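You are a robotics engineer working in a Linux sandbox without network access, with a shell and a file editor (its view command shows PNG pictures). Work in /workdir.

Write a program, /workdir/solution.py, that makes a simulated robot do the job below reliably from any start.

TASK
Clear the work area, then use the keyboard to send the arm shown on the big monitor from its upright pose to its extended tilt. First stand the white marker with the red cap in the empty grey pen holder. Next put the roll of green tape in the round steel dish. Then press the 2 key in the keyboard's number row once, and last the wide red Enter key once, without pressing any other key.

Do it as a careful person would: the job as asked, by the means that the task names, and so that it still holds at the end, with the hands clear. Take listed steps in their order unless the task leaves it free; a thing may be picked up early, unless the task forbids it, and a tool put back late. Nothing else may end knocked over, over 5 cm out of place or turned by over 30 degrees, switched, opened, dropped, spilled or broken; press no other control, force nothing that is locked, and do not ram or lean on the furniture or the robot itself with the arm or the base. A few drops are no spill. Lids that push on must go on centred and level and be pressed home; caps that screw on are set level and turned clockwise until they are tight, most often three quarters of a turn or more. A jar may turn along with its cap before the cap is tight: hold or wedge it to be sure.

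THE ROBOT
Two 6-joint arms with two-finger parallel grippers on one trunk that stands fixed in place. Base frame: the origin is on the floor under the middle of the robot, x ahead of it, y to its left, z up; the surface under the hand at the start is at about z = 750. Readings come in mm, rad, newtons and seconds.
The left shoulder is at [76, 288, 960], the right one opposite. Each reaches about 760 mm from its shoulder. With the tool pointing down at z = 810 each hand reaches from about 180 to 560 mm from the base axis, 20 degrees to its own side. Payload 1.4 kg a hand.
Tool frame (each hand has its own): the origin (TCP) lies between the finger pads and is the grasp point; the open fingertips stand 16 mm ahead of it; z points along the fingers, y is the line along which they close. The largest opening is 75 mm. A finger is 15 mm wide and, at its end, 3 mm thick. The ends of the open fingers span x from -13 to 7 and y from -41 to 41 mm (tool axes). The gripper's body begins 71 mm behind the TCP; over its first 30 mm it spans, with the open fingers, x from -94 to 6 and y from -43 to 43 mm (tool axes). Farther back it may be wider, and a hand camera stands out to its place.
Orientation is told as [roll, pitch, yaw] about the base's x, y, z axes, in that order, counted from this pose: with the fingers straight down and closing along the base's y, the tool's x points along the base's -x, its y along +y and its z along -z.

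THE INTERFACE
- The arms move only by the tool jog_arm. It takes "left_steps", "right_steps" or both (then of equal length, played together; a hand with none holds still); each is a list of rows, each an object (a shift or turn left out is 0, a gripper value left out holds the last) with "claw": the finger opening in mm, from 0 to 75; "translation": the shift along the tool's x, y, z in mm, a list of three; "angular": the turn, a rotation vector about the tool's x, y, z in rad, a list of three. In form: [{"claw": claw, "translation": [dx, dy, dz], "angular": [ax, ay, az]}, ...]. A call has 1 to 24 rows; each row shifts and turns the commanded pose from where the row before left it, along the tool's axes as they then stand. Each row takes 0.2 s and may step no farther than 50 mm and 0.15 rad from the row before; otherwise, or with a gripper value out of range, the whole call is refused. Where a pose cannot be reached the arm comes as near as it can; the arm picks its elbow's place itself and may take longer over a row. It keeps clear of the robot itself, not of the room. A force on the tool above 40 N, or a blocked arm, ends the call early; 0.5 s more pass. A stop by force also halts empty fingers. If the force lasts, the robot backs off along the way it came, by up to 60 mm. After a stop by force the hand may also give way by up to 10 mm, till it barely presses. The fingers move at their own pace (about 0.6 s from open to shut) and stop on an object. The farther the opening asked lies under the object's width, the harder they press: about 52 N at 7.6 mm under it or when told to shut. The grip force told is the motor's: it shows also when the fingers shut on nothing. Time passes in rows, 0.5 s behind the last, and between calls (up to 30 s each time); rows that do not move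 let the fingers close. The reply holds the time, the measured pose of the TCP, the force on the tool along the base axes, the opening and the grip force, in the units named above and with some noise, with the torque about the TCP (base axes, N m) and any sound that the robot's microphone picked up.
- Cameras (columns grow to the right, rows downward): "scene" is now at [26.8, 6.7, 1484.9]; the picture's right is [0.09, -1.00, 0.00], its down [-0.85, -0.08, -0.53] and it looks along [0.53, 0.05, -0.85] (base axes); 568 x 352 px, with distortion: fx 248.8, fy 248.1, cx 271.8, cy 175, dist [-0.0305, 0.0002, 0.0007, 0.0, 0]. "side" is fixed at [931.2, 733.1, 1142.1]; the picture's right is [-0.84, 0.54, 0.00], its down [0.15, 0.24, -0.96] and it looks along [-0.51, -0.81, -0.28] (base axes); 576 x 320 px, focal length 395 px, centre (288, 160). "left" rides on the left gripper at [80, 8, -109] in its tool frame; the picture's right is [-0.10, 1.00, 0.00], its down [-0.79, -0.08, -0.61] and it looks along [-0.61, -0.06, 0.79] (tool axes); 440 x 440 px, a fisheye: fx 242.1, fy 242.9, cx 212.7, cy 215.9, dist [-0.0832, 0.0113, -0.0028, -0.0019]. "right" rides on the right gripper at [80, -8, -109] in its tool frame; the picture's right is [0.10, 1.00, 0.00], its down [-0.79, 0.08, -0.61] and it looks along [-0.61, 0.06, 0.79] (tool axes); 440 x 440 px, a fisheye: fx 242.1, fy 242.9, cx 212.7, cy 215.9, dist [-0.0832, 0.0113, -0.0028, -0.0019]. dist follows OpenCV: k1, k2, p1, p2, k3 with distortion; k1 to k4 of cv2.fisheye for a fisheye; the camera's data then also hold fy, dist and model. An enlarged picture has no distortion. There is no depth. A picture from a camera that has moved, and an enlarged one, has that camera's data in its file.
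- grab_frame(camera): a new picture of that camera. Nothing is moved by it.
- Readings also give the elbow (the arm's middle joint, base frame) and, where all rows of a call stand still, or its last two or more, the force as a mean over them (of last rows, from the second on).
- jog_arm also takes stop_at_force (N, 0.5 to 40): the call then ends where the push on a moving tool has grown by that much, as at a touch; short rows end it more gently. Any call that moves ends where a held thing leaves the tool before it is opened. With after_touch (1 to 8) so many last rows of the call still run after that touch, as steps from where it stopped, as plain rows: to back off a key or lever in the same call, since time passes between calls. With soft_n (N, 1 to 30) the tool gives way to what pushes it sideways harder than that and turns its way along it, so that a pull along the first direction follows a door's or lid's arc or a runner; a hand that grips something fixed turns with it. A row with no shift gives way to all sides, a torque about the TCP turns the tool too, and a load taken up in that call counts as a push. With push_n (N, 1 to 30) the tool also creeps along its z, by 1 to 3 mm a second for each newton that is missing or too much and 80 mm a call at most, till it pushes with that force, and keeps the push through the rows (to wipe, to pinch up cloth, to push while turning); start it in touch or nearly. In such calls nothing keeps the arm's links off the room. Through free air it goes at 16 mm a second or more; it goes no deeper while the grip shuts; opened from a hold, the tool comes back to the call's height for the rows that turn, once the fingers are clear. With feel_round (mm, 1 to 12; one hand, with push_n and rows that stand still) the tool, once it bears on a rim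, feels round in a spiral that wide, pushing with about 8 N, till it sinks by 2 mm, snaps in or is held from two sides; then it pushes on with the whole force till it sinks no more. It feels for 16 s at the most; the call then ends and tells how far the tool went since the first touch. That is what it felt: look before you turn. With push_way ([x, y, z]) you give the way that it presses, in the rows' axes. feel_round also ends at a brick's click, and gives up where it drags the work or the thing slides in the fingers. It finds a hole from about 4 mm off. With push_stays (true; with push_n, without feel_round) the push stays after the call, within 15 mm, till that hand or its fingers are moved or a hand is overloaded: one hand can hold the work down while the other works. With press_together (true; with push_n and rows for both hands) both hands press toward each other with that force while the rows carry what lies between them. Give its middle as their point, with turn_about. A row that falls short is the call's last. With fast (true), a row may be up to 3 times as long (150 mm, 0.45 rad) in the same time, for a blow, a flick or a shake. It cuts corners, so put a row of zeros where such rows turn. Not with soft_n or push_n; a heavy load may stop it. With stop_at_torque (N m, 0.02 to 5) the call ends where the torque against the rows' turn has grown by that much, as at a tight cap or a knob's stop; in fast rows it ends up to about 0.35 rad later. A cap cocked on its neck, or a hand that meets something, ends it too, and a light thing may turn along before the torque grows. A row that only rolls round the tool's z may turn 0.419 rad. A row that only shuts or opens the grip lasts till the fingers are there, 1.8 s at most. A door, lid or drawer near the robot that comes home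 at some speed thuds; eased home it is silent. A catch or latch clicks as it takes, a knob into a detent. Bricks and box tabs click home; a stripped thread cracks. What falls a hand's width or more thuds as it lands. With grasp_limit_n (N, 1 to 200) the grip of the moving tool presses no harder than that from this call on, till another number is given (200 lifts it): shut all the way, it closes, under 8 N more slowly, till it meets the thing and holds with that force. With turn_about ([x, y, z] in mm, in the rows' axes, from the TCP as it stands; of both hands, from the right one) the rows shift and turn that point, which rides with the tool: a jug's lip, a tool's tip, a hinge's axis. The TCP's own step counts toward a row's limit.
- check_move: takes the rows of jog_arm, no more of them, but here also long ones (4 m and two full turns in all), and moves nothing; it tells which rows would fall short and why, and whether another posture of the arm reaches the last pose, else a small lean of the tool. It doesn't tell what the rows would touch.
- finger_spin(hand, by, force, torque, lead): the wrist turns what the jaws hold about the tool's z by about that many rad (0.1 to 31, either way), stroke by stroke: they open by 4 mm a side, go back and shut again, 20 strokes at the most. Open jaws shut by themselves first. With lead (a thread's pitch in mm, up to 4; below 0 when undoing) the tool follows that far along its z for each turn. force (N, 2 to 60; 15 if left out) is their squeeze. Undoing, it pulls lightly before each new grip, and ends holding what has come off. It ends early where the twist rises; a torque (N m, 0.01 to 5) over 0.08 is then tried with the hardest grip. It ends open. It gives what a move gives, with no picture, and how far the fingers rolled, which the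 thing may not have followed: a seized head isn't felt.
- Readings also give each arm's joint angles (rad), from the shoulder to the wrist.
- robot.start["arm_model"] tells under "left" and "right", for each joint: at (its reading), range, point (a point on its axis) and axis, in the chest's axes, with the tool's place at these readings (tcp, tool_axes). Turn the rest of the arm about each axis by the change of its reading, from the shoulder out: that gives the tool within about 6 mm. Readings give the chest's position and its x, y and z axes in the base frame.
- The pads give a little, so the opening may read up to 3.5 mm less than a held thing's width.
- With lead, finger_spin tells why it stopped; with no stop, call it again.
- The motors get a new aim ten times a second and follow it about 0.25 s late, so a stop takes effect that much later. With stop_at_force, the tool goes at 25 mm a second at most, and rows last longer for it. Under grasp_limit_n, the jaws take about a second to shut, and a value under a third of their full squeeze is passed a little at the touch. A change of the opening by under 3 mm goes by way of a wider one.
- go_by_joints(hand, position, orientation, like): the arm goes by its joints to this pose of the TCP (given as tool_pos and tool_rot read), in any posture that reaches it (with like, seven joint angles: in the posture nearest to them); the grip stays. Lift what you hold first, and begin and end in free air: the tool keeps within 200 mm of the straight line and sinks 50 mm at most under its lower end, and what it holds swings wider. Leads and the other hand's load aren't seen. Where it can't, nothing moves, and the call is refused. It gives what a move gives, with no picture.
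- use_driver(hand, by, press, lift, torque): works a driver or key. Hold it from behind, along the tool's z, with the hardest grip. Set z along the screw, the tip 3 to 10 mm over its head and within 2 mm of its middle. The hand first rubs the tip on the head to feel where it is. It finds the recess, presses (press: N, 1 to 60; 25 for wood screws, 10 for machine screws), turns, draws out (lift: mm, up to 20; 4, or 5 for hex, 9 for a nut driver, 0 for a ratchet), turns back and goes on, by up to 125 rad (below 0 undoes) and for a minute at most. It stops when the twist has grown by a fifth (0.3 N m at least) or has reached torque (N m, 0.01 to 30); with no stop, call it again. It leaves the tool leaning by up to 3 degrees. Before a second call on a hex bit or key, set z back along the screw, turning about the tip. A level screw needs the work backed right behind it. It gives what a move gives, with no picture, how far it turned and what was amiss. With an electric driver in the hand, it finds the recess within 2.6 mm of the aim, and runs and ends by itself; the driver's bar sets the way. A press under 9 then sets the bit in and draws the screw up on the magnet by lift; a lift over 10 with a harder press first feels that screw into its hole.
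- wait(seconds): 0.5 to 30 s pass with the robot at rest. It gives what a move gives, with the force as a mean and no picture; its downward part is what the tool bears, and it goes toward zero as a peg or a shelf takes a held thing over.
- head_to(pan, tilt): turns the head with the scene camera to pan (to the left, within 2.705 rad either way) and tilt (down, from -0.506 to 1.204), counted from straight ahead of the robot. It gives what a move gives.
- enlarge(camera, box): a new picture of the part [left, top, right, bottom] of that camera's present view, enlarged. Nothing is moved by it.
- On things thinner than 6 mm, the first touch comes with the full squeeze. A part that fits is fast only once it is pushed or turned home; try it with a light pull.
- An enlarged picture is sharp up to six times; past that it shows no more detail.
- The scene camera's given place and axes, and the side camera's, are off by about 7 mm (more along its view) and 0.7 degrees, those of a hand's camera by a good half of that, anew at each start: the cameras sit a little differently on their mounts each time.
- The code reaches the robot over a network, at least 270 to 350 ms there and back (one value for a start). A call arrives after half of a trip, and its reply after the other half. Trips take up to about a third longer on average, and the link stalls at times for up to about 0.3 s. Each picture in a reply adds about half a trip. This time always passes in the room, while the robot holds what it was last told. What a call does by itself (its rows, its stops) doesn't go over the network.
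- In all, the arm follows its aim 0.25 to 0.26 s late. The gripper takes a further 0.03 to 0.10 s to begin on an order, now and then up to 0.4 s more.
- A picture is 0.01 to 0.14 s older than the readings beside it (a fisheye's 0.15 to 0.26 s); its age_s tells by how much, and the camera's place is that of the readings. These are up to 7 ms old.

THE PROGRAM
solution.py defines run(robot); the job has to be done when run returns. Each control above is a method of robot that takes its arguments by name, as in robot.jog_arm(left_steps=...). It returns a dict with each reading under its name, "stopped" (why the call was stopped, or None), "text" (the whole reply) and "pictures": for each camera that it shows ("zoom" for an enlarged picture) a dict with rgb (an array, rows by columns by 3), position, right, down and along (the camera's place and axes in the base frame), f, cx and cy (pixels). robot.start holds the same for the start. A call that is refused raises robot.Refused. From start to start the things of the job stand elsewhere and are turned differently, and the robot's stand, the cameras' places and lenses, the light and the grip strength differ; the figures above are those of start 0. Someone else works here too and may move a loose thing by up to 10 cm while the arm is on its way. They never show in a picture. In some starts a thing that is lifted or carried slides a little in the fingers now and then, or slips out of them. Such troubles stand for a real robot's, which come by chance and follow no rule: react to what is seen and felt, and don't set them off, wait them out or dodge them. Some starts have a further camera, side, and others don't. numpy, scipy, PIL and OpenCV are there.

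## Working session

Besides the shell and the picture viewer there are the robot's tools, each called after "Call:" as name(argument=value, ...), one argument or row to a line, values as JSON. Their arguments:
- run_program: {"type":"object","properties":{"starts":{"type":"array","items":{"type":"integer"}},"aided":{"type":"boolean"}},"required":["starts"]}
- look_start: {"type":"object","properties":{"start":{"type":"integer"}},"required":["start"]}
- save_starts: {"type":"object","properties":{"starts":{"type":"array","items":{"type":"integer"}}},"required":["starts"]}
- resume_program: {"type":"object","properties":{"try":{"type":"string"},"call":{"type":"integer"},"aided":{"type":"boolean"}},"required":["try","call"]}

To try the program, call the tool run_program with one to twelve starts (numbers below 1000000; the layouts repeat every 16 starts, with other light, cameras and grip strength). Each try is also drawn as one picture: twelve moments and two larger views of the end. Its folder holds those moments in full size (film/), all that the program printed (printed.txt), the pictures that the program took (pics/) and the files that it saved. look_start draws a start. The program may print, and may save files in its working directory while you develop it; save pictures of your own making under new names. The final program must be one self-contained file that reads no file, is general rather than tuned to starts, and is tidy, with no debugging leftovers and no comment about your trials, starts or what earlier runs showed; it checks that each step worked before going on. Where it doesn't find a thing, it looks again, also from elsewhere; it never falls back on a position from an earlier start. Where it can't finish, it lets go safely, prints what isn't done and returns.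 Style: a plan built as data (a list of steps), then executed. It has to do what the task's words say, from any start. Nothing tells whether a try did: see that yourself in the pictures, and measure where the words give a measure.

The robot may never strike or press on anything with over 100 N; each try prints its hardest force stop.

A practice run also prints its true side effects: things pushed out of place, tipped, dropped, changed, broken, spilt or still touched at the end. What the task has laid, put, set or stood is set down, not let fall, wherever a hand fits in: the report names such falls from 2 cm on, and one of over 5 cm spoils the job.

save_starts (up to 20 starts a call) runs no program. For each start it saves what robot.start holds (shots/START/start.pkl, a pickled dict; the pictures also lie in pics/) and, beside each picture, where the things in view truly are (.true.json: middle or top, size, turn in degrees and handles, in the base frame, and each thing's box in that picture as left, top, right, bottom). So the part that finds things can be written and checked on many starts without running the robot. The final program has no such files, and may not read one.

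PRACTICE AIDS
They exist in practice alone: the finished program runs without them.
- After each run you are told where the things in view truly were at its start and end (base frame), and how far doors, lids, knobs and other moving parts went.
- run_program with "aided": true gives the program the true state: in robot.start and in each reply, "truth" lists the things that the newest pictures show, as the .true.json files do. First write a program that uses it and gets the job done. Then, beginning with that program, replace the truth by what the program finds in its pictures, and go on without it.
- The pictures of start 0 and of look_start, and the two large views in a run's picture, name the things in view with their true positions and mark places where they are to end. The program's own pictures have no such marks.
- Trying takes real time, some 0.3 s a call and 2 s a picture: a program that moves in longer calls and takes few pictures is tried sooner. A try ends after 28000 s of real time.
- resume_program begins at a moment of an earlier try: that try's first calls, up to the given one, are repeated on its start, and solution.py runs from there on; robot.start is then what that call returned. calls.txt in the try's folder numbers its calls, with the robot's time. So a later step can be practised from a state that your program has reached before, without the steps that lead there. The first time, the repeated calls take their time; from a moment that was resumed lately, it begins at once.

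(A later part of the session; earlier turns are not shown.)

```bash
cd /workdir; cat src/a_geometry.py src/b_vision.py | head -c 29000
```

```text
"""Stand the marker in the pen holder, put the tape in the dish, then press 2 and Enter.

The arms' readings are degrees off, so each arm is calibrated on the spot: its camera
reads the keyboard's legends and sees its own fingertips, and a Kalman filter holds the
errors of joints and cameras together with the places of the things. Grips and paths are
chosen against a collision model, and every step is checked in a picture.

Lengths are in mm, angles in rad, and poses are 4x4 matrices in the base frame.
"""
from dataclasses import dataclass
from typing import Callable, NamedTuple

import cv2
import numpy as np
from scipy.optimize import least_squares
from scipy.spatial.transform import Rotation

DESK_Z = 750.0
ORIGIN, X, Y, Z = np.eye(4, 3, -1)
TOOL_DOWN = np.diag([-1.0, 1.0, -1.0, 1.0])


class Setback(Exception):
    """An attempt went wrong; the step may be tried again."""


# ---------------------------------------------------------------- geometry

def norm(v):
    return np.linalg.norm(v, axis=-1)


def unit(v):
    return v / (norm(v)[..., None] + 1e-12)


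def vectors(x, y, z):
    return np.stack(np.broadcast_arrays(x, y, z), -1).astype(float)


def shift(offset):
    """The pose, or poses, of a pure translation."""
    pose = np.tile(np.eye(4), np.shape(offset)[:-1] + (1, 1))
    pose[..., :3, 3] = offset
    return pose


def turn(axis, angle=1.0):
    """The pose, or poses, of a turn by the rotation vector axis * angle."""
    vector = np.asarray(angle, float)[..., None] * axis
    pose = shift(np.zeros_like(vector))
    matrices = Rotation.from_rotvec(vector.reshape(-1, 3)).as_matrix()
    pose[..., :3, :3] = matrices.reshape(vector.shape + (3,))
    return pose


def nudge(x):
    """The pose of a shift x[:3] and a rotation vector x[3:]."""
    return shift(x[..., :3]) @ turn(x[..., 3:])


def inverse(pose):
    return np.linalg.inv(pose)


def rotation_vector(pose):
    return Rotation.from_matrix(pose[..., :3, :3]).as_rotvec()


def carry(pose, points):
    """Points moved by a pose, or a list of points moved by each of several poses."""
    origin = pose[..., :3, 3]
    moved = np.asarray(points, float) @ np.swapaxes(pose[..., :3, :3], -1, -2)
    return moved + (origin if pose.ndim == 2 else origin[..., None, :])


def heading(pose):
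    return np.arctan2(pose[1, 0], pose[0, 0])


def full_turn(count):
    return np.arange(count) * 2 * np.pi / count


def circle(radius, z, count=36):
    return vectors(radius * np.cos(full_turn(count)), radius * np.sin(full_turn(count)), z)


def grid(xs, ys, zs):
    return np.stack(np.meshgrid(xs, ys, zs), -1).reshape(-1, 3).astype(float)


def box_distance(points, low, high):
    beyond = np.maximum(np.subtract(low, points), np.subtract(points, high))
    return norm(np.maximum(beyond, 0)) + np.minimum(beyond.max(-1), 0)


def ring_distance(points, radii, heights):
    return box_distance(np.stack([norm(points[..., :2]), points[..., 2]], -1), *zip(radii, heights))


def segment_distance(points, start, end):
    along = end - start
    share = ((points - start) * along).sum(-1) / (along * along).sum(-1)
    return norm(points - start - np.clip(share, 0, 1)[..., None] * along)


# ---------------------------------------------------------------- the robot's body

SIDES = {"left": 1, "right": -1}
JOINT_PLACES = np.array([(0, 0, 0), (20, 0, 0), (0, 0, 264), (-60, 0, 245), (0, 0, 74), (0, 0, 0)])
JOINT_AXES = np.array([Z, Y, Y, Y, X, Z])
WRIST_TO_TCP = np.array([44.0, 0.0, 166.3])
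JOINT_LOW = np.array([-2.4, -0.9, 0.58, -1.48, -1.42, -2.0])
JOINT_HIGH = np.array([2.4, 1.9, 2.8, 1.48, 1.42, 2.0])
SHELF = (-85, -435, 795), (168, 435, 862)
NECK = np.array([[-40.0, 0.0, 0.0], [-40.0, 0.0, 1500.0]])
WIDE_OPEN = 75.0
PINCH = np.array([0.0, 0.0, 9.5])  # the point between the pads at which things are held


def arm_root(side):
    return np.array([60.0, 300.0 * SIDES[side], 960.0])


def link_poses(side, joints):
    """The poses of an arm's six links and, last, of its tool."""
    poses = [shift(arm_root(side))]
    for i in range(6):
        poses.append(poses[-1] @ shift(JOINT_PLACES[i]) @ turn(JOINT_AXES[i], joints[..., i]))
    return poses[1:] + [poses[-1] @ shift(WRIST_TO_TCP)]


def forward(side, joints):
    return link_poses(side, joints)[-1]


def solve_joints(side, tool):
    """Elbow-up joint angles for tool poses; NaN where they lie out of reach."""
    wrist = (tool @ shift(-WRIST_TO_TCP))[..., :3, 3] - arm_root(side)
    swing = np.arctan2(wrist[..., 1], wrist[..., 0])
    in_plane = turn(Z, -swing) @ tool
    yaw = -np.arcsin(np.clip(in_plane[..., 1, 2], -1, 1))
    pitch = np.arctan2(in_plane[..., 0, 2], in_plane[..., 2, 2]) % (2 * np.pi)
    rest = turn(X, -yaw) @ turn(Y, -pitch) @ in_plane
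    roll = np.arctan2(rest[..., 1, 0], rest[..., 0, 0])
    offset, upper, fore, last = norm(JOINT_PLACES[1:5])
    out = norm(wrist[..., :2]) - offset - last * np.sin(pitch)
    up = wrist[..., 2] - last * np.cos(pitch)
    cosine = (out ** 2 + up ** 2 - upper ** 2 - fore ** 2) / (2 * upper * fore)
    bend = np.arccos(np.where(np.abs(cosine) <= 1, cosine, np.nan))
    shoulder = np.arctan2(out, up) - np.arctan2(fore * np.sin(bend), upper + fore * cosine)
    elbow = bend - np.arctan2(JOINT_PLACES[3, 0], JOINT_PLACES[3, 2])
    return np.stack([swing, shoulder, elbow, pitch - shoulder - elbow, yaw, roll], -1)


def joint_room(joints):
    """How far each joint is from its nearer limit; negative where out of reach."""
    return np.nan_to_num(np.minimum(joints - JOINT_LOW, JOINT_HIGH - joints), nan=-1.0)


def balls(centres, radius):
    centres = np.reshape(centres, (-1, 3))
    return np.c_[centres, np.full(len(centres), float(radius))]


def ball_surfaces(rows):
    directions = unit(grid([-1, 0, 1], [-1, 0, 1], [-1, 0, 1]))
    return (rows[:, None, :3] + rows[:, None, 3:] * directions).reshape(-1, 3)


def pointing(place, facing, tilt=0.0, point=PINCH):
    """Tool poses with a point at a place, the fingers tilted from straight down toward a heading."""
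    return shift(place) @ turn(Z, facing) @ turn(-Y, tilt) @ TOOL_DOWN @ shift(-point)


def body_parts(side, opening):
    """The arm as groups of balls: name -> (index into link_poses, rows of x, y, z, radius)."""
    finger = [(14.5, -5.5, 1.5), (6, -12, 2.5), (-4, -20, 3.5), (-14, -26, 6),
              (-28, -34, 9.5), (-46, -52, 13.5), (-62, -83, 13.5)]
    parts = {name: (6, np.vstack([balls(grid(np.linspace(back, 7 - r, 3), sign * (opening / 2 + r), z), r)
                                  for z, back, r in finger]))
             for name, sign in (("finger", 1), ("thumb", -1))}
    lens = np.array([88, 9 * SIDES[side], -120])
    return {**parts,
            "camera": (6, np.vstack([balls(lens, 18), balls(lens * [(0.25, 0.25, 1), (0.6, 0.6, 1)], 10)])),
            "palm": (6, balls(grid([-78, -44, -10], [-27, 0, 27], -76), 19)),
            "motor": (6, np.vstack([balls(grid(-44, 0, [-110, -140, -170]), 33), balls([-84, 0, -100], 18)])),
            "wrist": (3, balls([(-66, 0, 74), (-20, 0, 20)], 47)),
            "forearm": (2, balls(grid(-55, 0, np.linspace(45, 245, 5)), 42)),
            "upper arm": (1, balls(grid(0, 0, np.linspace(0, 264, 6)), 48))}


# ---------------------------------------------------------------- pictures

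# Weights on log(red, green, blue) that tell a colour from its surroundings.
RED = np.array([1.0, -1.6, 0.6])
GREEN = np.array([-1.3, 1.3, 0.0])
GREY = np.array([-0.4, -0.6, 1.0])
DARK = np.array([-0.4, -0.4, -0.4])


def ramp(values, low, high):
    return np.clip((values - low) / (high - low), 0, 1).astype(np.float32)


def is_red(logs):
    return ramp(logs @ RED, 0.25, 0.5) * ramp(logs[..., 0], 3.8, 4.2)


def is_green(logs):
    return ramp(logs @ GREEN, 0.12, 0.35) * ramp(logs[..., 1] - logs[..., 2], 0.08, 0.22)


def is_grey(logs):
    return ramp(logs @ GREY, -0.55, -0.25) * ramp(logs.mean(-1), 3.4, 3.9)


def is_wood(logs):
    return ramp(logs @ GREY, -0.25, -0.45) * (1 - is_red(logs)) * (1 - is_green(logs))


def stated_pose(picture):
    axes = np.transpose([picture["right"], picture["down"], picture["along"]])
    return shift(picture["position"]) @ turn(Rotation.from_matrix(axes).as_rotvec())


class View:
    """A picture with its lens; locate(state) gives the camera's pose in a state of the filter."""

    def __init__(self, picture, camera, locate, state):
        self.camera, self.locate, self.pose = camera, locate, locate(state)
        self.rgb = np.asarray(picture["rgb"], np.float32)
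        self.logs = np.log(cv2.GaussianBlur(self.rgb, (0, 0), 0.8) + 15)
        self.focal = np.array([picture["f"], picture.get("fy", picture["f"])])
        self.centre = np.array([picture["cx"], picture["cy"]]) - 0.5
        self.fisheye = picture.get("model") == "fisheye"
        self.dist = picture.get("dist")
        self.clear = np.zeros(self.rgb.shape[:2], np.float32)
        self.clear[2:-2, 2:-2] = 1
        if self.fisheye:
            rows, columns = np.indices(self.clear.shape)
            self.clear[np.hypot(columns - self.centre[0], rows - self.centre[1]) > 0.98 * self.focal[0]] = 0

    @property
    def eye(self):
        return self.pose[:3, 3]

    def pixels(self, points):
        local = carry(inverse(self.pose), points)
        if self.fisheye:
            off_axis = norm(local[..., :2]) + 1e-9
            angle = np.arctan2(off_axis, local[..., 2])
            gain = np.polyval([*self.dist[::-1], 1], np.minimum(angle, 1.25) ** 2)
            return local[..., :2] * (angle * gain / off_axis)[..., None] * self.focal + self.centre
        flat = local[..., :2] / np.maximum(local[..., 2:], 10)
        if self.dist is not None:
            k1, k2, p1, p2, k3 = self.dist
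            near = np.clip(flat, -2, 2)
            r2 = (near ** 2).sum(-1, keepdims=True)
            flat = flat * (np.polyval([k3, k2, k1, 1], r2) + 2 * near @ [[p2], [p1]]) + r2 * [p2, p1]
        return flat * self.focal + self.centre

    def rays(self, pixels):
        """Directions through pixels of an enlarged picture, which has no distortion."""
        flat = (np.asarray(pixels) - self.centre) / self.focal
        return unit(vectors(flat[..., 0], flat[..., 1], 1)) @ self.pose[:3, :3].T

    def scale(self, point):
        """Pixels per mm at a point."""
        return self.focal[0] / norm(point - self.eye)

    def sample(self, image, points):
        return read_pixels(image, self.pixels(points))

    def shows(self, points):
        return self.sample(self.clear, points) > 0.99

    def hide(self, points):
        """Marks the convex outline of the points as blocking the view."""
        points = points[carry(inverse(self.pose), points)[:, 2] > 10]
        if len(points) > 2:
            cv2.fillConvexPoly(self.clear, cv2.convexHull(self.pixels(points).astype(np.int32)), 0)


def read_pixels(image, pixels):
    where = pixels.astype(np.float32).reshape(len(pixels), -1, 2)
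    values = cv2.remap(image, where, None, cv2.INTER_LINEAR, borderMode=cv2.BORDER_REPLICATE)
    return values.reshape(pixels.shape[:-1] + image.shape[2:])


def peak_offset(before, peak, after):
    """Where a parabola through three equally spaced values has its top."""
    return np.clip(0.5 * (before - after) / (before + after - 2 * peak - 1e-9), -0.5, 0.5)


def find_spots(view, colour, z, rings, around, radius, count):
    """Points at height z where a colour fills the ring rings[:2] but not rings[2:], best first."""
    cell = 3.0
    steps = np.arange(-radius - rings[3], radius + rings[3], cell)
    plane = vectors(around[0] + steps[:, None], around[1] + steps, z)
    chart = view.sample(colour(view.logs) * view.clear, plane)
    span = np.arange(-(rings[3] // cell), rings[3] // cell + 1) * cell
    distance = np.hypot(span[:, None], span)
    inner, outer = ((low <= distance) & (distance <= high) for low, high in (rings[:2], rings[2:]))
    score = cv2.filter2D(chart, -1, inner / inner.sum() - outer / outer.sum())
    score[np.hypot(steps[:, None], steps) > radius] = 0
    spots = []
    while len(spots) < count and score.max() > 0.15:
        row, column = np.unravel_index(score.argmax(), score.shape)
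        spots.append(plane[row, column])
        cv2.circle(score, (int(column), int(row)), int(35 / cell), 0, -1)
    return spots


# ---------------------------------------------------------------- the loose things

MARKER_HALF, MARKER_RADIUS, CAP_FROM, PLUG_TO = 67.5, 8.7, 22.0, -58.3
MARKER_PROFILE = [(-67.5, 7.6), (-66.5, 8.2), (64.5, 9.0), (67.5, 7.4)]  # x and radius
HOLDER_HALF, HOLDER_WALL = np.array([29.7, 24.8, 47.0]), 2.8
TAPE_RADIUS, TAPE_HALF, CORE_RADIUS = 30.7, 9.5, 20.0
DISH_RADIUS, DISH_FLOOR_RADIUS, DISH_HEIGHT = 74.7, 63.0, 41.5
FLOOR_THICKNESS = 3.0


def silhouette(corners, eye):
    """The closed line that bounds a convex body around the origin as seen from the eye."""
    ahead = unit(-eye)
    across = np.linalg.svd(ahead[None])[2][1:]
    flat = (corners - eye) @ across.T / ((corners - eye) @ ahead)[:, None]
    return closed(corners[cv2.convexHull(flat.astype(np.float32), returnPoints=False).ravel()])


def closed(line):
    return np.vstack([line, line[:1]])


def border(eye, line, inside, colour, spacing=3.0):
    """A colour border in samples that the eye sees evenly spaced.

    Each holds its place, a place farther along, a point on the inner side and the colour there.
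    """
    run = np.r_[0, np.cumsum(norm(np.diff(unit(line - eye), axis=0)))] * norm(eye)
    marks = np.arange(spacing / 2, run[-1] - 0.3, spacing)
    places = [np.transpose([np.interp(marks + step, run, part) for part in line.T]) for step in (0, 0.3)]
    return np.stack(np.broadcast_arrays(*places, inside, colour), 1)


def rounded_box(half, radius, z):
    arc = carry(turn(Z, np.pi / 16), circle(radius, z, 16))
    return arc + np.sign(arc) * [half[0] - radius, half[1] - radius, 0]


def marker_borders(eye):
    body = np.vstack([circle(radius, x, 16)[:, ::-1] for x, radius in MARKER_PROFILE])
    outline = border(eye, silhouette(body, eye), ORIGIN, RED, 2.5)
    outline[(PLUG_TO < outline[:, 0, 0]) & (outline[:, 0, 0] < CAP_FROM), 3] = GREY
    facing = np.arctan2(eye[2], eye[1]) + np.linspace(-0.9, 0.9, 7)
    arc = MARKER_RADIUS * vectors(0, np.cos(facing), np.sin(facing))
    seams = [border(eye, arc + X * x, X * np.sign(x) * 150, RED, 1.5)
             for x in (CAP_FROM, PLUG_TO) if norm(eye[1:]) > 1.5 * MARKER_RADIUS]
    return np.concatenate([outline, *seams])


def holder_borders(eye):
    top = HOLDER_HALF[2]
    body = np.vstack([rounded_box(HOLDER_HALF, 6, z) for z in (top, -top)])
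    outline = border(eye, silhouette(body, eye), ORIGIN, GREY, 4)
    mouth = border(eye, closed(rounded_box(HOLDER_HALF - HOLDER_WALL, 3.5, top)), Z * top, DARK, 4)
    return np.concatenate([outline[outline[:, 0, 2] > -30], mouth])  # its foot mirrors the desk


def tape_borders(eye):
    body = np.vstack([circle(TAPE_RADIUS, z) for z in (TAPE_HALF, -TAPE_HALF)])
    cores = [border(eye, closed(circle(CORE_RADIUS, z)), Z * z, -GREEN)
             for z in (TAPE_HALF, -TAPE_HALF) if eye[2] / z > 2]
    return np.concatenate([border(eye, silhouette(body, eye), ORIGIN, GREEN), *cores])


def dish_borders(eye):
    return border(eye, closed(circle(DISH_RADIUS, 0, 72)), ORIGIN, GREY, 5)


def finger_borders(eye, opening):
    """The outlines of the two fingertips, in the tool's frame."""
    tip = np.vstack([grid([7, -7], [-2, 1], 16), grid([7, -22], [-2, 5], -6)])
    outlines = []
    for sign in (1, -1):
        middle = Y * sign * (opening / 2 + 2)
        outline = border(eye, silhouette(tip * [1, sign, 1], eye - middle) + middle, middle, DARK + GREY, 0.7)
        outlines.append(outline[outline[:, 0, 2] > -4])
    return np.concatenate(outlines)


def marker_distance(points):
    end = X * (MARKER_HALF - MARKER_RADIUS)
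    return segment_distance(points, -end, end) - MARKER_RADIUS


def holder_distance(points):
    return box_distance(points, -HOLDER_HALF, HOLDER_HALF)


def tape_distance(points):
    return ring_distance(points, (CORE_RADIUS, TAPE_RADIUS), (-TAPE_HALF, TAPE_HALF))


def dish_distance(points):
    profile = np.stack([norm(points[..., :2]), points[..., 2]], -1)
    return segment_distance(profile, np.array([DISH_FLOOR_RADIUS + 2, -DISH_HEIGHT]), np.array([DISH_RADIUS - 2, -2])) - 2.5


@dataclass(frozen=True, eq=False)
class Thing:
    """What a loose thing looks like. Its origin is its middle; the dish's lies in its rim."""
    name: str
    height: float       # of the origin over the surface that it rests on
    distance: Callable  # from points in its own frame to its surface
    borders: Callable   # its colour borders, given the eye in its own frame
    colour: Callable    # the colour by which it is spotted ...
    spot: tuple         # ... at this point of it ...
    rings: tuple        # ... with these radii for find_spots
    headings: tuple     # the turns from which its outline is fitted
    size: float         # the radius of a ball that holds it
    least_match: float  # the share of its borders that must be seen


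MARKER = Thing("marker", MARKER_RADIUS, marker_distance, marker_borders, is_red, (45, 0, 0), (0, 11, 27, 36),
               tuple(full_turn(24)), 70, 0.62)
HOLDER = Thing("pen holder", HOLDER_HALF[2], holder_distance, holder_borders, is_grey, (0, 0, 8), (0, 34, 52, 66),
               tuple(full_turn(6) / 2), 62, 0.6)
TAPE = Thing("tape", TAPE_HALF, tape_distance, tape_borders, is_green, (0, 0, 4), (19, 32, 40, 48), (0,), 35, 0.6)
DISH = Thing("dish", DISH_HEIGHT, dish_distance, dish_borders, is_grey, (0, 0, 0), (58, 72, 76, 84), (0,), 78, 0.5)
THINGS = MARKER, HOLDER, TAPE, DISH


def trace_borders(view, borders, pose, reach):
    """Seeks each border of a thing within reach pixels of where the pose puts it.

    Gives the visible samples with their normals in the picture, where along these the
    border was seen and how clearly, and the share of the samples that is visible.
    """
    samples = borders(carry(inverse(pose), view.eye))
    here, onward, inside = np.swapaxes(view.pixels(carry(pose, samples[:, :3])), 0, 1)
    normals = unit(onward - here)[:, ::-1] * [1, -1]
    normals *= np.sign(((here - inside) * normals).sum(1))[:, None]
    steps = np.arange(-reach - 2.5, reach + 3)
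    lines = here[:, None] + steps[:, None] * normals[:, None]
    clear = read_pixels(view.clear, lines) > 0.99
    clear = clear[:, :-3] & clear[:, 3:]
    logs = read_pixels(view.logs, lines)
    change = logs[:, :-3] - logs[:, 3:]
    contrast = ((change * samples[:, None, 3]).sum(2) + 0.1 * norm(change)) * clear
    offsets = np.arange(-reach, reach + 1)
    best = (contrast[:, 1:-1] * (1 - 0.3 * (offsets / reach) ** 2)).argmax(1)
    before, peak, after = (contrast[np.arange(len(best)), best + i] for i in range(3))
    seen_at = (here * normals).sum(1) + offsets[best] + peak_offset(before, peak, after)
    shown = clear[:, reach + 1]
    return samples[shown, 0], normals[shown], seen_at[shown], ramp(peak[shown], 0.06, 0.16), shown.mean()


class Fit(NamedTuple):
    pose: np.ndarray
    match: float = 0.0    # the share of the visible border samples that agree with the pose
    support: float = 0.0  # how many more of them agree than disagree


def fit_outline(view, borders, start, frame, slack, reaches=(12, 8, 5, 3, 3), least_shown=0.45):
    """Moves a thing by a nudge in the frame, of about slack, till its borders fit the picture."""
    def posed(x):
        return frame @ nudge(x * slack) @ inverse(frame) @ start

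    scale = view.scale(start[:3, 3])
    x = np.zeros(6)
    for reach in reaches:
        reach = max(4, round(reach * scale))
        points, normals, seen_at, clarity, shown = trace_borders(view, borders, posed(x), reach)
        if shown < least_shown:
            return Fit(start)
        trials = x + 0.01 * np.eye(7, 6, -1)
        drawn_at = (view.pixels(carry(posed(trials), points)) * normals).sum(-1)
        slopes = (drawn_at[1:] - drawn_at[0]).T / 0.01
        target = seen_at - drawn_at[0] + slopes @ x
        for tolerance in reach * np.array([1, 0.5, 0.3, 0.2]):
            weighted = slopes.T * clarity / (1 + ((target - slopes @ x) / tolerance) ** 2) ** 2
            x = np.linalg.solve(weighted @ slopes + np.eye(6) * (reach / 2) ** 2, weighted @ target)
    if np.abs(x).max() > 4:
        return Fit(start)
    agreement = clarity * (np.abs(target - slopes @ x) < max(1.3, scale))
    return Fit(posed(x), agreement.mean(), np.sum(2 * agreement - 1))


def find_resting(view, thing, around, radius, surface_z):
    """The pose of a thing that rests within radius of a point, or None."""
    slack = np.array([20, 20, 12, 0, 0, 0.3])
    z = surface_z + thing.height
    best = Fit(None, thing.least_match)
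    for spot in find_spots(view, thing.colour, z + thing.spot[2], thing.rings, around, radius, 4):
        starts = shift(spot) @ turn(Z, thing.headings) @ shift(np.negative(thing.spot))
        rough = [fit_outline(view, thing.borders, start, start, slack, (16, 10, 6)) for start in starts]
        for start, _, _ in sorted(rough, key=lambda fit: -fit.match)[:3]:
            fit = fit_outline(view, thing.borders, start, start, slack)
            if fit.match > best.match and abs(fit.pose[2, 3] - z) < 45:
                best = fit
        if best.match > thing.least_match + 0.2:
            break
    return best.pose


# ---------------------------------------------------------------- the keyboard

# The keyboard's frame lies on the floor under the 2 key, x along the rows, y to the back.
KEY_PITCH = 19.0
KEYBOARD_BOX = (-64, -116, -90), (316, 43, 0)  # heights are counted from the keys' tops
CHART_CORNER, CHART_SIZE = np.array([-70, 50]), np.array([390, 150])
BEIGE, SLATE, SCARLET = (160, 150, 135), (75, 75, 80), (235, 75, 55)


def key_run(colour, legends, width=1.0):
    return [(legend.strip("_"), width, colour) for legend in legends.split()]


def key_gap(width):
    return [("", width, None)]


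KEY_ROWS = [
    (-76, 785.0, key_run(SLATE, "Ctrl Fn Alt", 1.25) + key_run(BEIGE, "_", 6.25)
     + key_run(SLATE, "Alt Sys Menu Ctrl", 1.25) + key_gap(0.25) + key_run(SLATE, "Left Down Right")),
    (-57, 785.8, key_run(SLATE, "Shift", 2.25) + key_run(BEIGE, "Z X C V B N M _ _ _")
     + key_run(SLATE, "Shift", 2.75) + key_gap(1.25) + key_run(SLATE, "Up")),
    (-38, 787.0, key_run(SLATE, "Caps", 1.75) + key_run(BEIGE, "A S D F G H J K L _ _")
     + key_run(SCARLET, "Enter", 2.25)),
    (-19, 788.8, key_run(SLATE, "Tab", 1.5) + key_run(BEIGE, "Q W E R T Y U I O P _ _")
     + key_run(SLATE, "_", 1.5) + key_gap(0.25) + key_run(SLATE, "Del End PgDn")),
    (0, 790.8, key_run(BEIGE, "_ 1 2 3 4 5 6 7 8 9 0 _ _") + key_run(SLATE, "Back", 2)
     + key_gap(0.25) + key_run(SLATE, "Ins Home PgUp")),
    (24.7, 792.8, key_run(SCARLET, "Esc") + key_gap(1) + key_run(BEIGE, "F1 F2 F3 F4") + key_gap(0.5)
     + key_run(SLATE, "F5 F6 F7 F8") + key_gap(0.5) + key_run(BEIGE, "F9 F10 F11 F12")
     + key_gap(0.25) + key_run(SLATE, "Prt Scr Pause")),
]


def list_keys():
    """Yields each key's legend, the middle of its top, its width and its colour."""
    for y, z, row in KEY_ROWS:
        left = -2.5
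        for legend, width, colour in row:
            if colour:
                yield legend, np.array([(left + width / 2) * KEY_PITCH, y, z]), width * KEY_PITCH, colour
            left += width


KEY_TOPS = {legend: top for legend, top, _, _ in list_keys()}
LETTER_KEYS = np.array([top for legend, top, _, _ in list_keys() if len(legend) == 1])
LEGIBLE_KEYS = np.array([top for legend, top, width, _ in list_keys() if 0 < len(legend) <= width / 5.5])


def on_keys(x, y):
    return vectors(x, y, np.interp(y, [row[0] for row in KEY_ROWS], [row[1] for row in KEY_ROWS]))


def keyboard_distance(points):
    return box_distance(points - on_keys(0, points[..., 1]) * Z, *KEYBOARD_BOX)


def chart_window(top, half, detail, margin=0):
    """The slice around a key in a chart of the keyboard with detail pixels per mm."""
    left, upper = np.round(((top[:2] - CHART_CORNER) * [1, -1] - half) * detail).astype(int)
    width, height = np.round(2 * (np.array(half) + margin) * detail).astype(int)
    return np.s_[upper:upper + height, left:left + width]


def draw_keyboard(detail=8):
    chart = np.full((*CHART_SIZE[::-1] * detail, 3), 25, np.float32)
    for legend, top, width, colour in list_keys():
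        chart[chart_window(top, (width / 2 - 1, 8.5), detail)] = np.multiply(colour, 0.5)
        chart[chart_window(top, (width / 2 - 3.3, 6.5), detail)] = colour
        if legend:
            ink = np.zeros((200, 700), np.uint8)
            cv2.putText(ink, legend, (20, 130), cv2.FONT_HERSHEY_SIMPLEX, 4, 255, 17, cv2.LINE_AA)
            x, y, w, h = cv2.boundingRect(ink)
            room = (8.2, 8.2) if len(legend) == 1 else (0.53 * width, 7)
            half = np.round(min(room[0] / w, room[1] / h) * np.array([w, h]) * detail / 2).astype(int)
            ink = cv2.resize(ink[y:y + h, x:x + w], (2 * half).tolist(), interpolation=cv2.INTER_AREA)
            patch = chart[chart_window(top, half / detail, detail)]
            patch += ink[..., None] / 255 * ((200 if colour == SLATE else 40) - patch)
    return chart


def key_pattern(chart, detail):
    shade = cv2.GaussianBlur(chart @ np.float32([0.63, 0.04, 0.33]), (0, 0), 0.6 * detail)
    return shade - cv2.GaussianBlur(shade, (0, 0), 6 * detail)


class KeyboardFinder:
    """Finds the keyboard in pictures by comparing them with a drawing of its keys."""

    def __init__(self):
        drawing = draw_keyboard()
        charts = {detail: cv2.resize(drawing, (CHART_SIZE * detail).tolist(), interpolation=cv2.INTER_AREA)
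                  for detail in (1, 2)}
        self.patterns = {detail: key_pattern(chart, detail) for detail, chart in charts.items()}
        coarse = np.s_[18:136:8, 24:368:8]
        self.coarse_points = self.chart_points(1, 0)[coarse].reshape(-1, 3)
        self.coarse_colours = cv2.GaussianBlur(charts[1], (0, 0), 6)[coarse].reshape(-1, 3)

    @staticmethod
    def chart_points(detail, margin):
        x, y = ((np.arange((size + 2 * margin) * detail) + 0.5) / detail - margin for size in CHART_SIZE)
        return on_keys(CHART_CORNER[0] + x, CHART_CORNER[1] - y[:, None])

    def guesses(self, view):
        """Rough poses of the keyboard, best first, taking each red spot for the Enter key."""
        def signature(colours):
            shade, redness = colours.mean(-1), colours[..., 0] - 1.6 * colours[..., 1] + 0.6 * colours[..., 2]
            return unit(np.concatenate([part - part.mean(-1, keepdims=True) for part in (shade, 2 * redness)], -1))

        enter = KEY_TOPS["Enter"]
        scored = []
        for spot in find_spots(view, is_red, enter[2], (0, 10, 27, 36), np.zeros(2), 1000, 10):
            blurred = cv2.GaussianBlur(view.rgb, (0, 0), 5 * view.scale(spot))
            spots = spot + grid([-6, 0, 6], [-6, 0, 6], 0)
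            poses = (shift(spots)[:, None] @ turn(Z, full_turn(120)) @ shift(-enter)).reshape(-1, 4, 4)
            likeness = signature(view.sample(blurred, carry(poses, self.coarse_points))) @ signature(self.coarse_colours)
            scored.append((likeness.max(), poses[likeness.argmax()]))
        return [pose for likeness, pose in sorted(scored, key=lambda pair: -pair[0])[:2] if likeness > 0.45]

    def pattern_seen(self, view, pose, detail, margin):
        return key_pattern(view.sample(view.rgb, carry(pose, self.chart_points(detail, margin))), detail)

    def match_keys(self, view, pose, detail, margin, half, least):
        """Pairs key tops with the places, in the keyboard's frame, at which they appear."""
        seen = self.pattern_seen(view, pose, detail, margin)
        pairs = []
        for top in LEGIBLE_KEYS[view.shows(carry(pose, LEGIBLE_KEYS))]:
            score = cv2.matchTemplate(seen[chart_window(top, half, detail, margin)],
                                      self.patterns[detail][chart_window(top, half, detail)], cv2.TM_CCOEFF_NORMED)
            row, column = np.unravel_index(score.argmax(), score.shape)
            if score.max() > least and 0 < min(row, column) and max(row, column) < len(score) - 1:
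                right = (column + peak_offset(*score[row, column - 1:column + 2])) / detail - margin
                down = (row + peak_offset(*score[row - 1:row + 2, column])) / detail - margin
                pairs.append((top, on_keys(top[0] + right, top[1] - down)))
        return np.reshape(pairs, (-1, 2, 3)).swapaxes(0, 1)

    def legends_agree(self, view, pose):
        """Whether most letters look more like their own legend than like the others."""
        seen = self.pattern_seen(view, pose, 2, 0)
        found, drawn = (np.array([pattern[chart_window(top, (5, 5), 2)].ravel() for top in LETTER_KEYS])
                        for pattern in (seen, self.patterns[2]))
        likeness = unit(found - found.mean(1, keepdims=True)) @ unit(drawn - drawn.mean(1, keepdims=True)).T
  
```

```bash
cd /workdir; cat src/a_geometry.py src/b_vision.py | tail -c +28900; cat src/c_world.py
```

```text
keness = unit(found - found.mean(1, keepdims=True)) @ unit(drawn - drawn.mean(1, keepdims=True)).T
        read = (likeness > np.diag(likeness)[:, None]).sum(1) < 2
        shown = view.shows(carry(pose, LETTER_KEYS))
        return (read & shown).sum() >= max(6, 0.45 * shown.sum())

    def track(self, view, start, doubt):
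        """Key tops and the directions in which the camera sees them, with the keyboard's pose.

        The start may be off by doubt mm. Gives None unless the legends confirm the fit.
        """
        def posed(x):
            return view.pose @ nudge(x * [20, 20, 20, 0.1, 0.1, 0.1]) @ inverse(view.pose) @ start

        def misfit(x):
            return np.r_[(unit(carry(posed(x), tops) - view.eye) - rays).ravel() * 2 * view.focal[0], x]

        x = np.zeros(6)
        for stage in ((1, doubt, (22, 15), 0.4), (1, 8, (15, 12), 0.4), (2, 3, (6, 6), 0.5), (2, 2, (6, 6), 0.6)):
            tops, places = self.match_keys(view, posed(x), *stage)
            if len(tops) < 10:
                return None
            agree = cv2.findHomography(tops[:, :2].copy(), places[:, :2].copy(), cv2.RANSAC, 2.5)[1].ravel() > 0
            if agree.sum() < 8:
                return None
            tops, rays = tops[agree], unit(carry(posed(x), places[agree]) - view.eye)
            x = least_squares(misfit, x, loss="soft_l1").x
        return (tops, rays @ view.pose[:3, :3], posed(x)) if self.legends_agree(view, posed(x)) else None




# ---------------------------------------------------------------- the monitor

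def warmth(view):
    return view.logs[..., 0] - view.logs[..., 2]


def screen_guesses(view):
    """The pixels in the middle of the bluest areas, best first."""
    score = cv2.GaussianBlur(ramp(warmth(view), -0.3, -0.9), (0, 0), 0.1 * view.focal[0])
    for _ in range(3):
        pixel = cv2.minMaxLoc(score)[3]
        cv2.circle(score, pixel, int(0.25 * view.focal[0]), 0, -1)
        yield np.array(pixel, float)


def yellow_shapes(view):
    """The rings and the bars that are yellow on a blue ground, as (area, middle), largest first."""
    yellow, blue = (warmth(view) > 0.3).astype(np.uint8), warmth(view) < -0.3
    rings, bars = [], []
    for outline in cv2.findContours(yellow, cv2.RETR_LIST, cv2.CHAIN_APPROX_NONE)[0]:
        area = -cv2.contourArea(outline, oriented=True)
        if area < (0.012 * view.focal[0]) ** 2:
            continue
        shape = cv2.drawContours(np.zeros_like(yellow), [outline], 0, 1, -1)
        around = cv2.dilate(shape, None, iterations=5) > cv2.dilate(shape, None, iterations=2)
        middle, sides, _ = cv2.minAreaRect(outline)
        if blue[around].mean() > 0.45 and area > 0.65 * np.prod(sides):
            (rings if max(sides) < 1.7 * min(sides) else bars).append((area, middle))
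    return sorted(rings, reverse=True), sorted(bars, reverse=True)


def read_screen(view, keyboard):
    """The number of the lit button (0 for none) and the shown arm's lean; None if not seen."""
    def on_screen(pixel):
        across, ahead, up = view.rays(pixel) @ keyboard[:3, :3]
        return np.array([across, up]) / ahead

    rings, bars = yellow_shapes(view)
    if len(rings) < 2 or rings[1][0] < 0.6 * rings[0][0]:
        return None
    foot, elbow = sorted((on_screen(middle) for _, middle in rings[:2]), key=lambda place: place[1])
    link = elbow - foot
    buttons = [on_screen(middle) for area, middle in bars if area > 2 * rings[0][0]]
    lit = round(2 + ((foot[1] - buttons[0][1]) / norm(link) + 0.79) / 0.36) if buttons else 0
    return lit, abs(np.arctan2(*link))
# ---------------------------------------------------------------- what is known

class Belief:
    """A Kalman filter over the errors of arms and cameras and the places of the things."""

    def __init__(self):
        self.spreads = {("scene", "mount"): [7, 7, 10, 0.013, 0.013, 0.013],
                        ("scene", "root"): [3, 3, 3],
                        ("scene", "play"): [0.5, 0.5, 0.5, 0.002, 0.002, 0.002],
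                        "keyboard": [1, 1, 0.01], **{thing: [1, 1, 1] for thing in THINGS}}
        for side in SIDES:
            self.spreads.update({(side, "mount"): [4, 4, 4, 0.007, 0.007, 0.007],
                                 (side, "root"): [8, 8, 8],
                                 (side, "joints"): np.radians([1, 1, 1, 2.5, 2, 2]),
                                 (side, "play"): np.radians([0.15] * 6)})
        ends = np.cumsum([len(spread) for spread in self.spreads.values()])
        self.slots = {name: np.arange(end - len(spread), end) for (name, spread), end in zip(self.spreads.items(), ends)}
        self.estimate = np.zeros(ends[-1]), np.diag(np.concatenate(list(self.spreads.values())) ** 2)
        self.state = self.split(self.estimate[0])

    def split(self, values):
        return {name: values[..., slot] for name, slot in self.slots.items()}

    def renewed(self, estimate, name, value, spread):
        """The estimate with all knowledge about one part replaced."""
        mean, covariance = (part.copy() for part in estimate)
        slot = self.slots[name]
        covariance[slot, :] = covariance[:, slot] = 0
        mean[slot], covariance[slot, slot] = value, np.square(spread)
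        return mean, covariance

    def corrected(self, estimate, misfit):
        """The estimate that also makes misfit(state) small, and how much the two disagreed."""
        prior, covariance = estimate
        scale = np.sqrt(np.diag(covariance))
        weights = np.linalg.inv(covariance / np.outer(scale, scale))
        probes = 1e-4 * np.vstack([np.zeros(len(prior)), np.eye(len(prior))])
        x = np.zeros(len(prior))
        for _ in range(4):
            misfits = misfit(self.split(prior + (x + probes) * scale)).reshape(len(probes), -1)
            slopes = (misfits[1:] - misfits[0]).T / 1e-4
            target = slopes @ x - misfits[0]
            remaining = np.linalg.inv(weights + slopes.T @ slopes)
            x = remaining @ slopes.T @ target
        discord = x @ weights @ x + np.sum((target - slopes @ x) ** 2)
        return (prior + x * scale, remaining * np.outer(scale, scale)), discord

    def observe(self, camera, misfit, changes=()):
        """Takes in a sighting; of the changes (name, value, spread, price) one is assumed if it pays."""
        before = self.renewed(self.estimate, (camera, "play"), 0, self.spreads[camera, "play"])
        options = [(*self.corrected(before, misfit), 0)]
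        options += [(*self.corrected(self.renewed(before, *change), misfit), price) for *change, price in changes]
        self.estimate = min(options, key=lambda option: option[1] + option[2])[0]
        self.state = self.split(self.estimate[0])


class World:
    """The robot's newest readings, and where things are believed to be."""

    def __init__(self, robot):
        self.robot, self.readings = robot, dict(robot.start)
        self.belief = Belief()
        self.headings = {}  # of the things that are known to rest somewhere
        self.keyboard_known = self.holder_filled = False
        self.random = np.random.default_rng(0)

    def call(self, control, **arguments):
        try:
            reply = getattr(self.robot, control)(**arguments)
        except self.robot.Refused as refusal:
            raise Setback(f"{control} was refused: {refusal}") from refusal
        self.readings.update(reply)
        return reply

    def place(self, thing):
        return self.belief.state[thing]

    def pose(self, thing):
        return shift(self.place(thing)) @ turn(Z, self.headings[thing])

    def keyboard(self, state=None):
        values = (state or self.belief.state)["keyboard"]
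        return shift(values * [1, 1, 0]) @ turn(Z, values[..., 2])

    def beside_keyboard(self, points):
        """How far points are from the keyboard as seen from above; negative over it."""
        return box_distance(carry(inverse(self.keyboard()), points)[..., :2], *np.array(KEYBOARD_BOX)[:, :2])

    def note_thing(self, view, thing, pose):
        seen = carry(inverse(view.pose), pose[:3, 3])
        ray = np.outer(unit(seen), unit(seen))
        weights = (np.eye(3) - ray) / 0.8 + ray / (0.012 * norm(seen))

        def misfit(state):
            return ((inverse(view.locate(state)) @ shift(state[thing]))[..., :3, 3] - seen) @ weights

        on_desk = np.append(pose[:2, 3], DESK_Z + thing.height)
        raised = (thing, on_desk, [100, 100, 25], 20 if thing is TAPE else 35)
        self.belief.observe(view.camera, misfit, [(thing, on_desk, [100, 100, 0.7], 20 + 99 * (thing is TAPE)), raised])
        self.headings[thing] = heading(view.locate(self.belief.state) @ inverse(view.pose) @ pose)

    def note_keyboard(self, view, tops, rays, pose):
        def misfit(state):
            return np.cross(carry(inverse(view.locate(state)) @ self.keyboard(state), tops), rays) / 0.5

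        self.belief.observe(view.camera, misfit, [("keyboard", [*pose[:2, 3], heading(pose)], [100, 100, 0.5], 30)])
        self.keyboard_known = True

    def note_fingertips(self, view, tips, seen, mount):
        """Takes in that points of the tool appear at the places seen, both in the tool's frame."""
        def misfit(state):
            return (carry(mount @ nudge(state[view.camera, "mount"]), in_camera) - tips) / 0.7

        in_camera = carry(inverse(mount @ nudge(self.belief.state[view.camera, "mount"])), seen)
        self.belief.observe(view.camera, misfit)

    def clearance(self, points, spared=None):
        """How far points are from the desk, the robot's trunk and all known things but one."""
        gaps = [points[..., 2] - DESK_Z, box_distance(points, *SHELF), segment_distance(points, *NECK) - 70]
        if self.keyboard_known:
            gaps.append(keyboard_distance(carry(inverse(self.keyboard()), points)))
        for thing in self.headings:
            local = carry(inverse(self.pose(thing)), points)
            gaps.append(ring_distance(local, (-130, 130), (-200, -thing.height)))  # what it rests on
            if thing is not spared:
                gaps.append(thing.distance(local))
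            if thing is HOLDER and self.holder_filled:
                gaps.append(ring_distance(local, (-50, 50), (50, 2 * MARKER_HALF - thing.height)))
        return np.min(gaps, 0)
```

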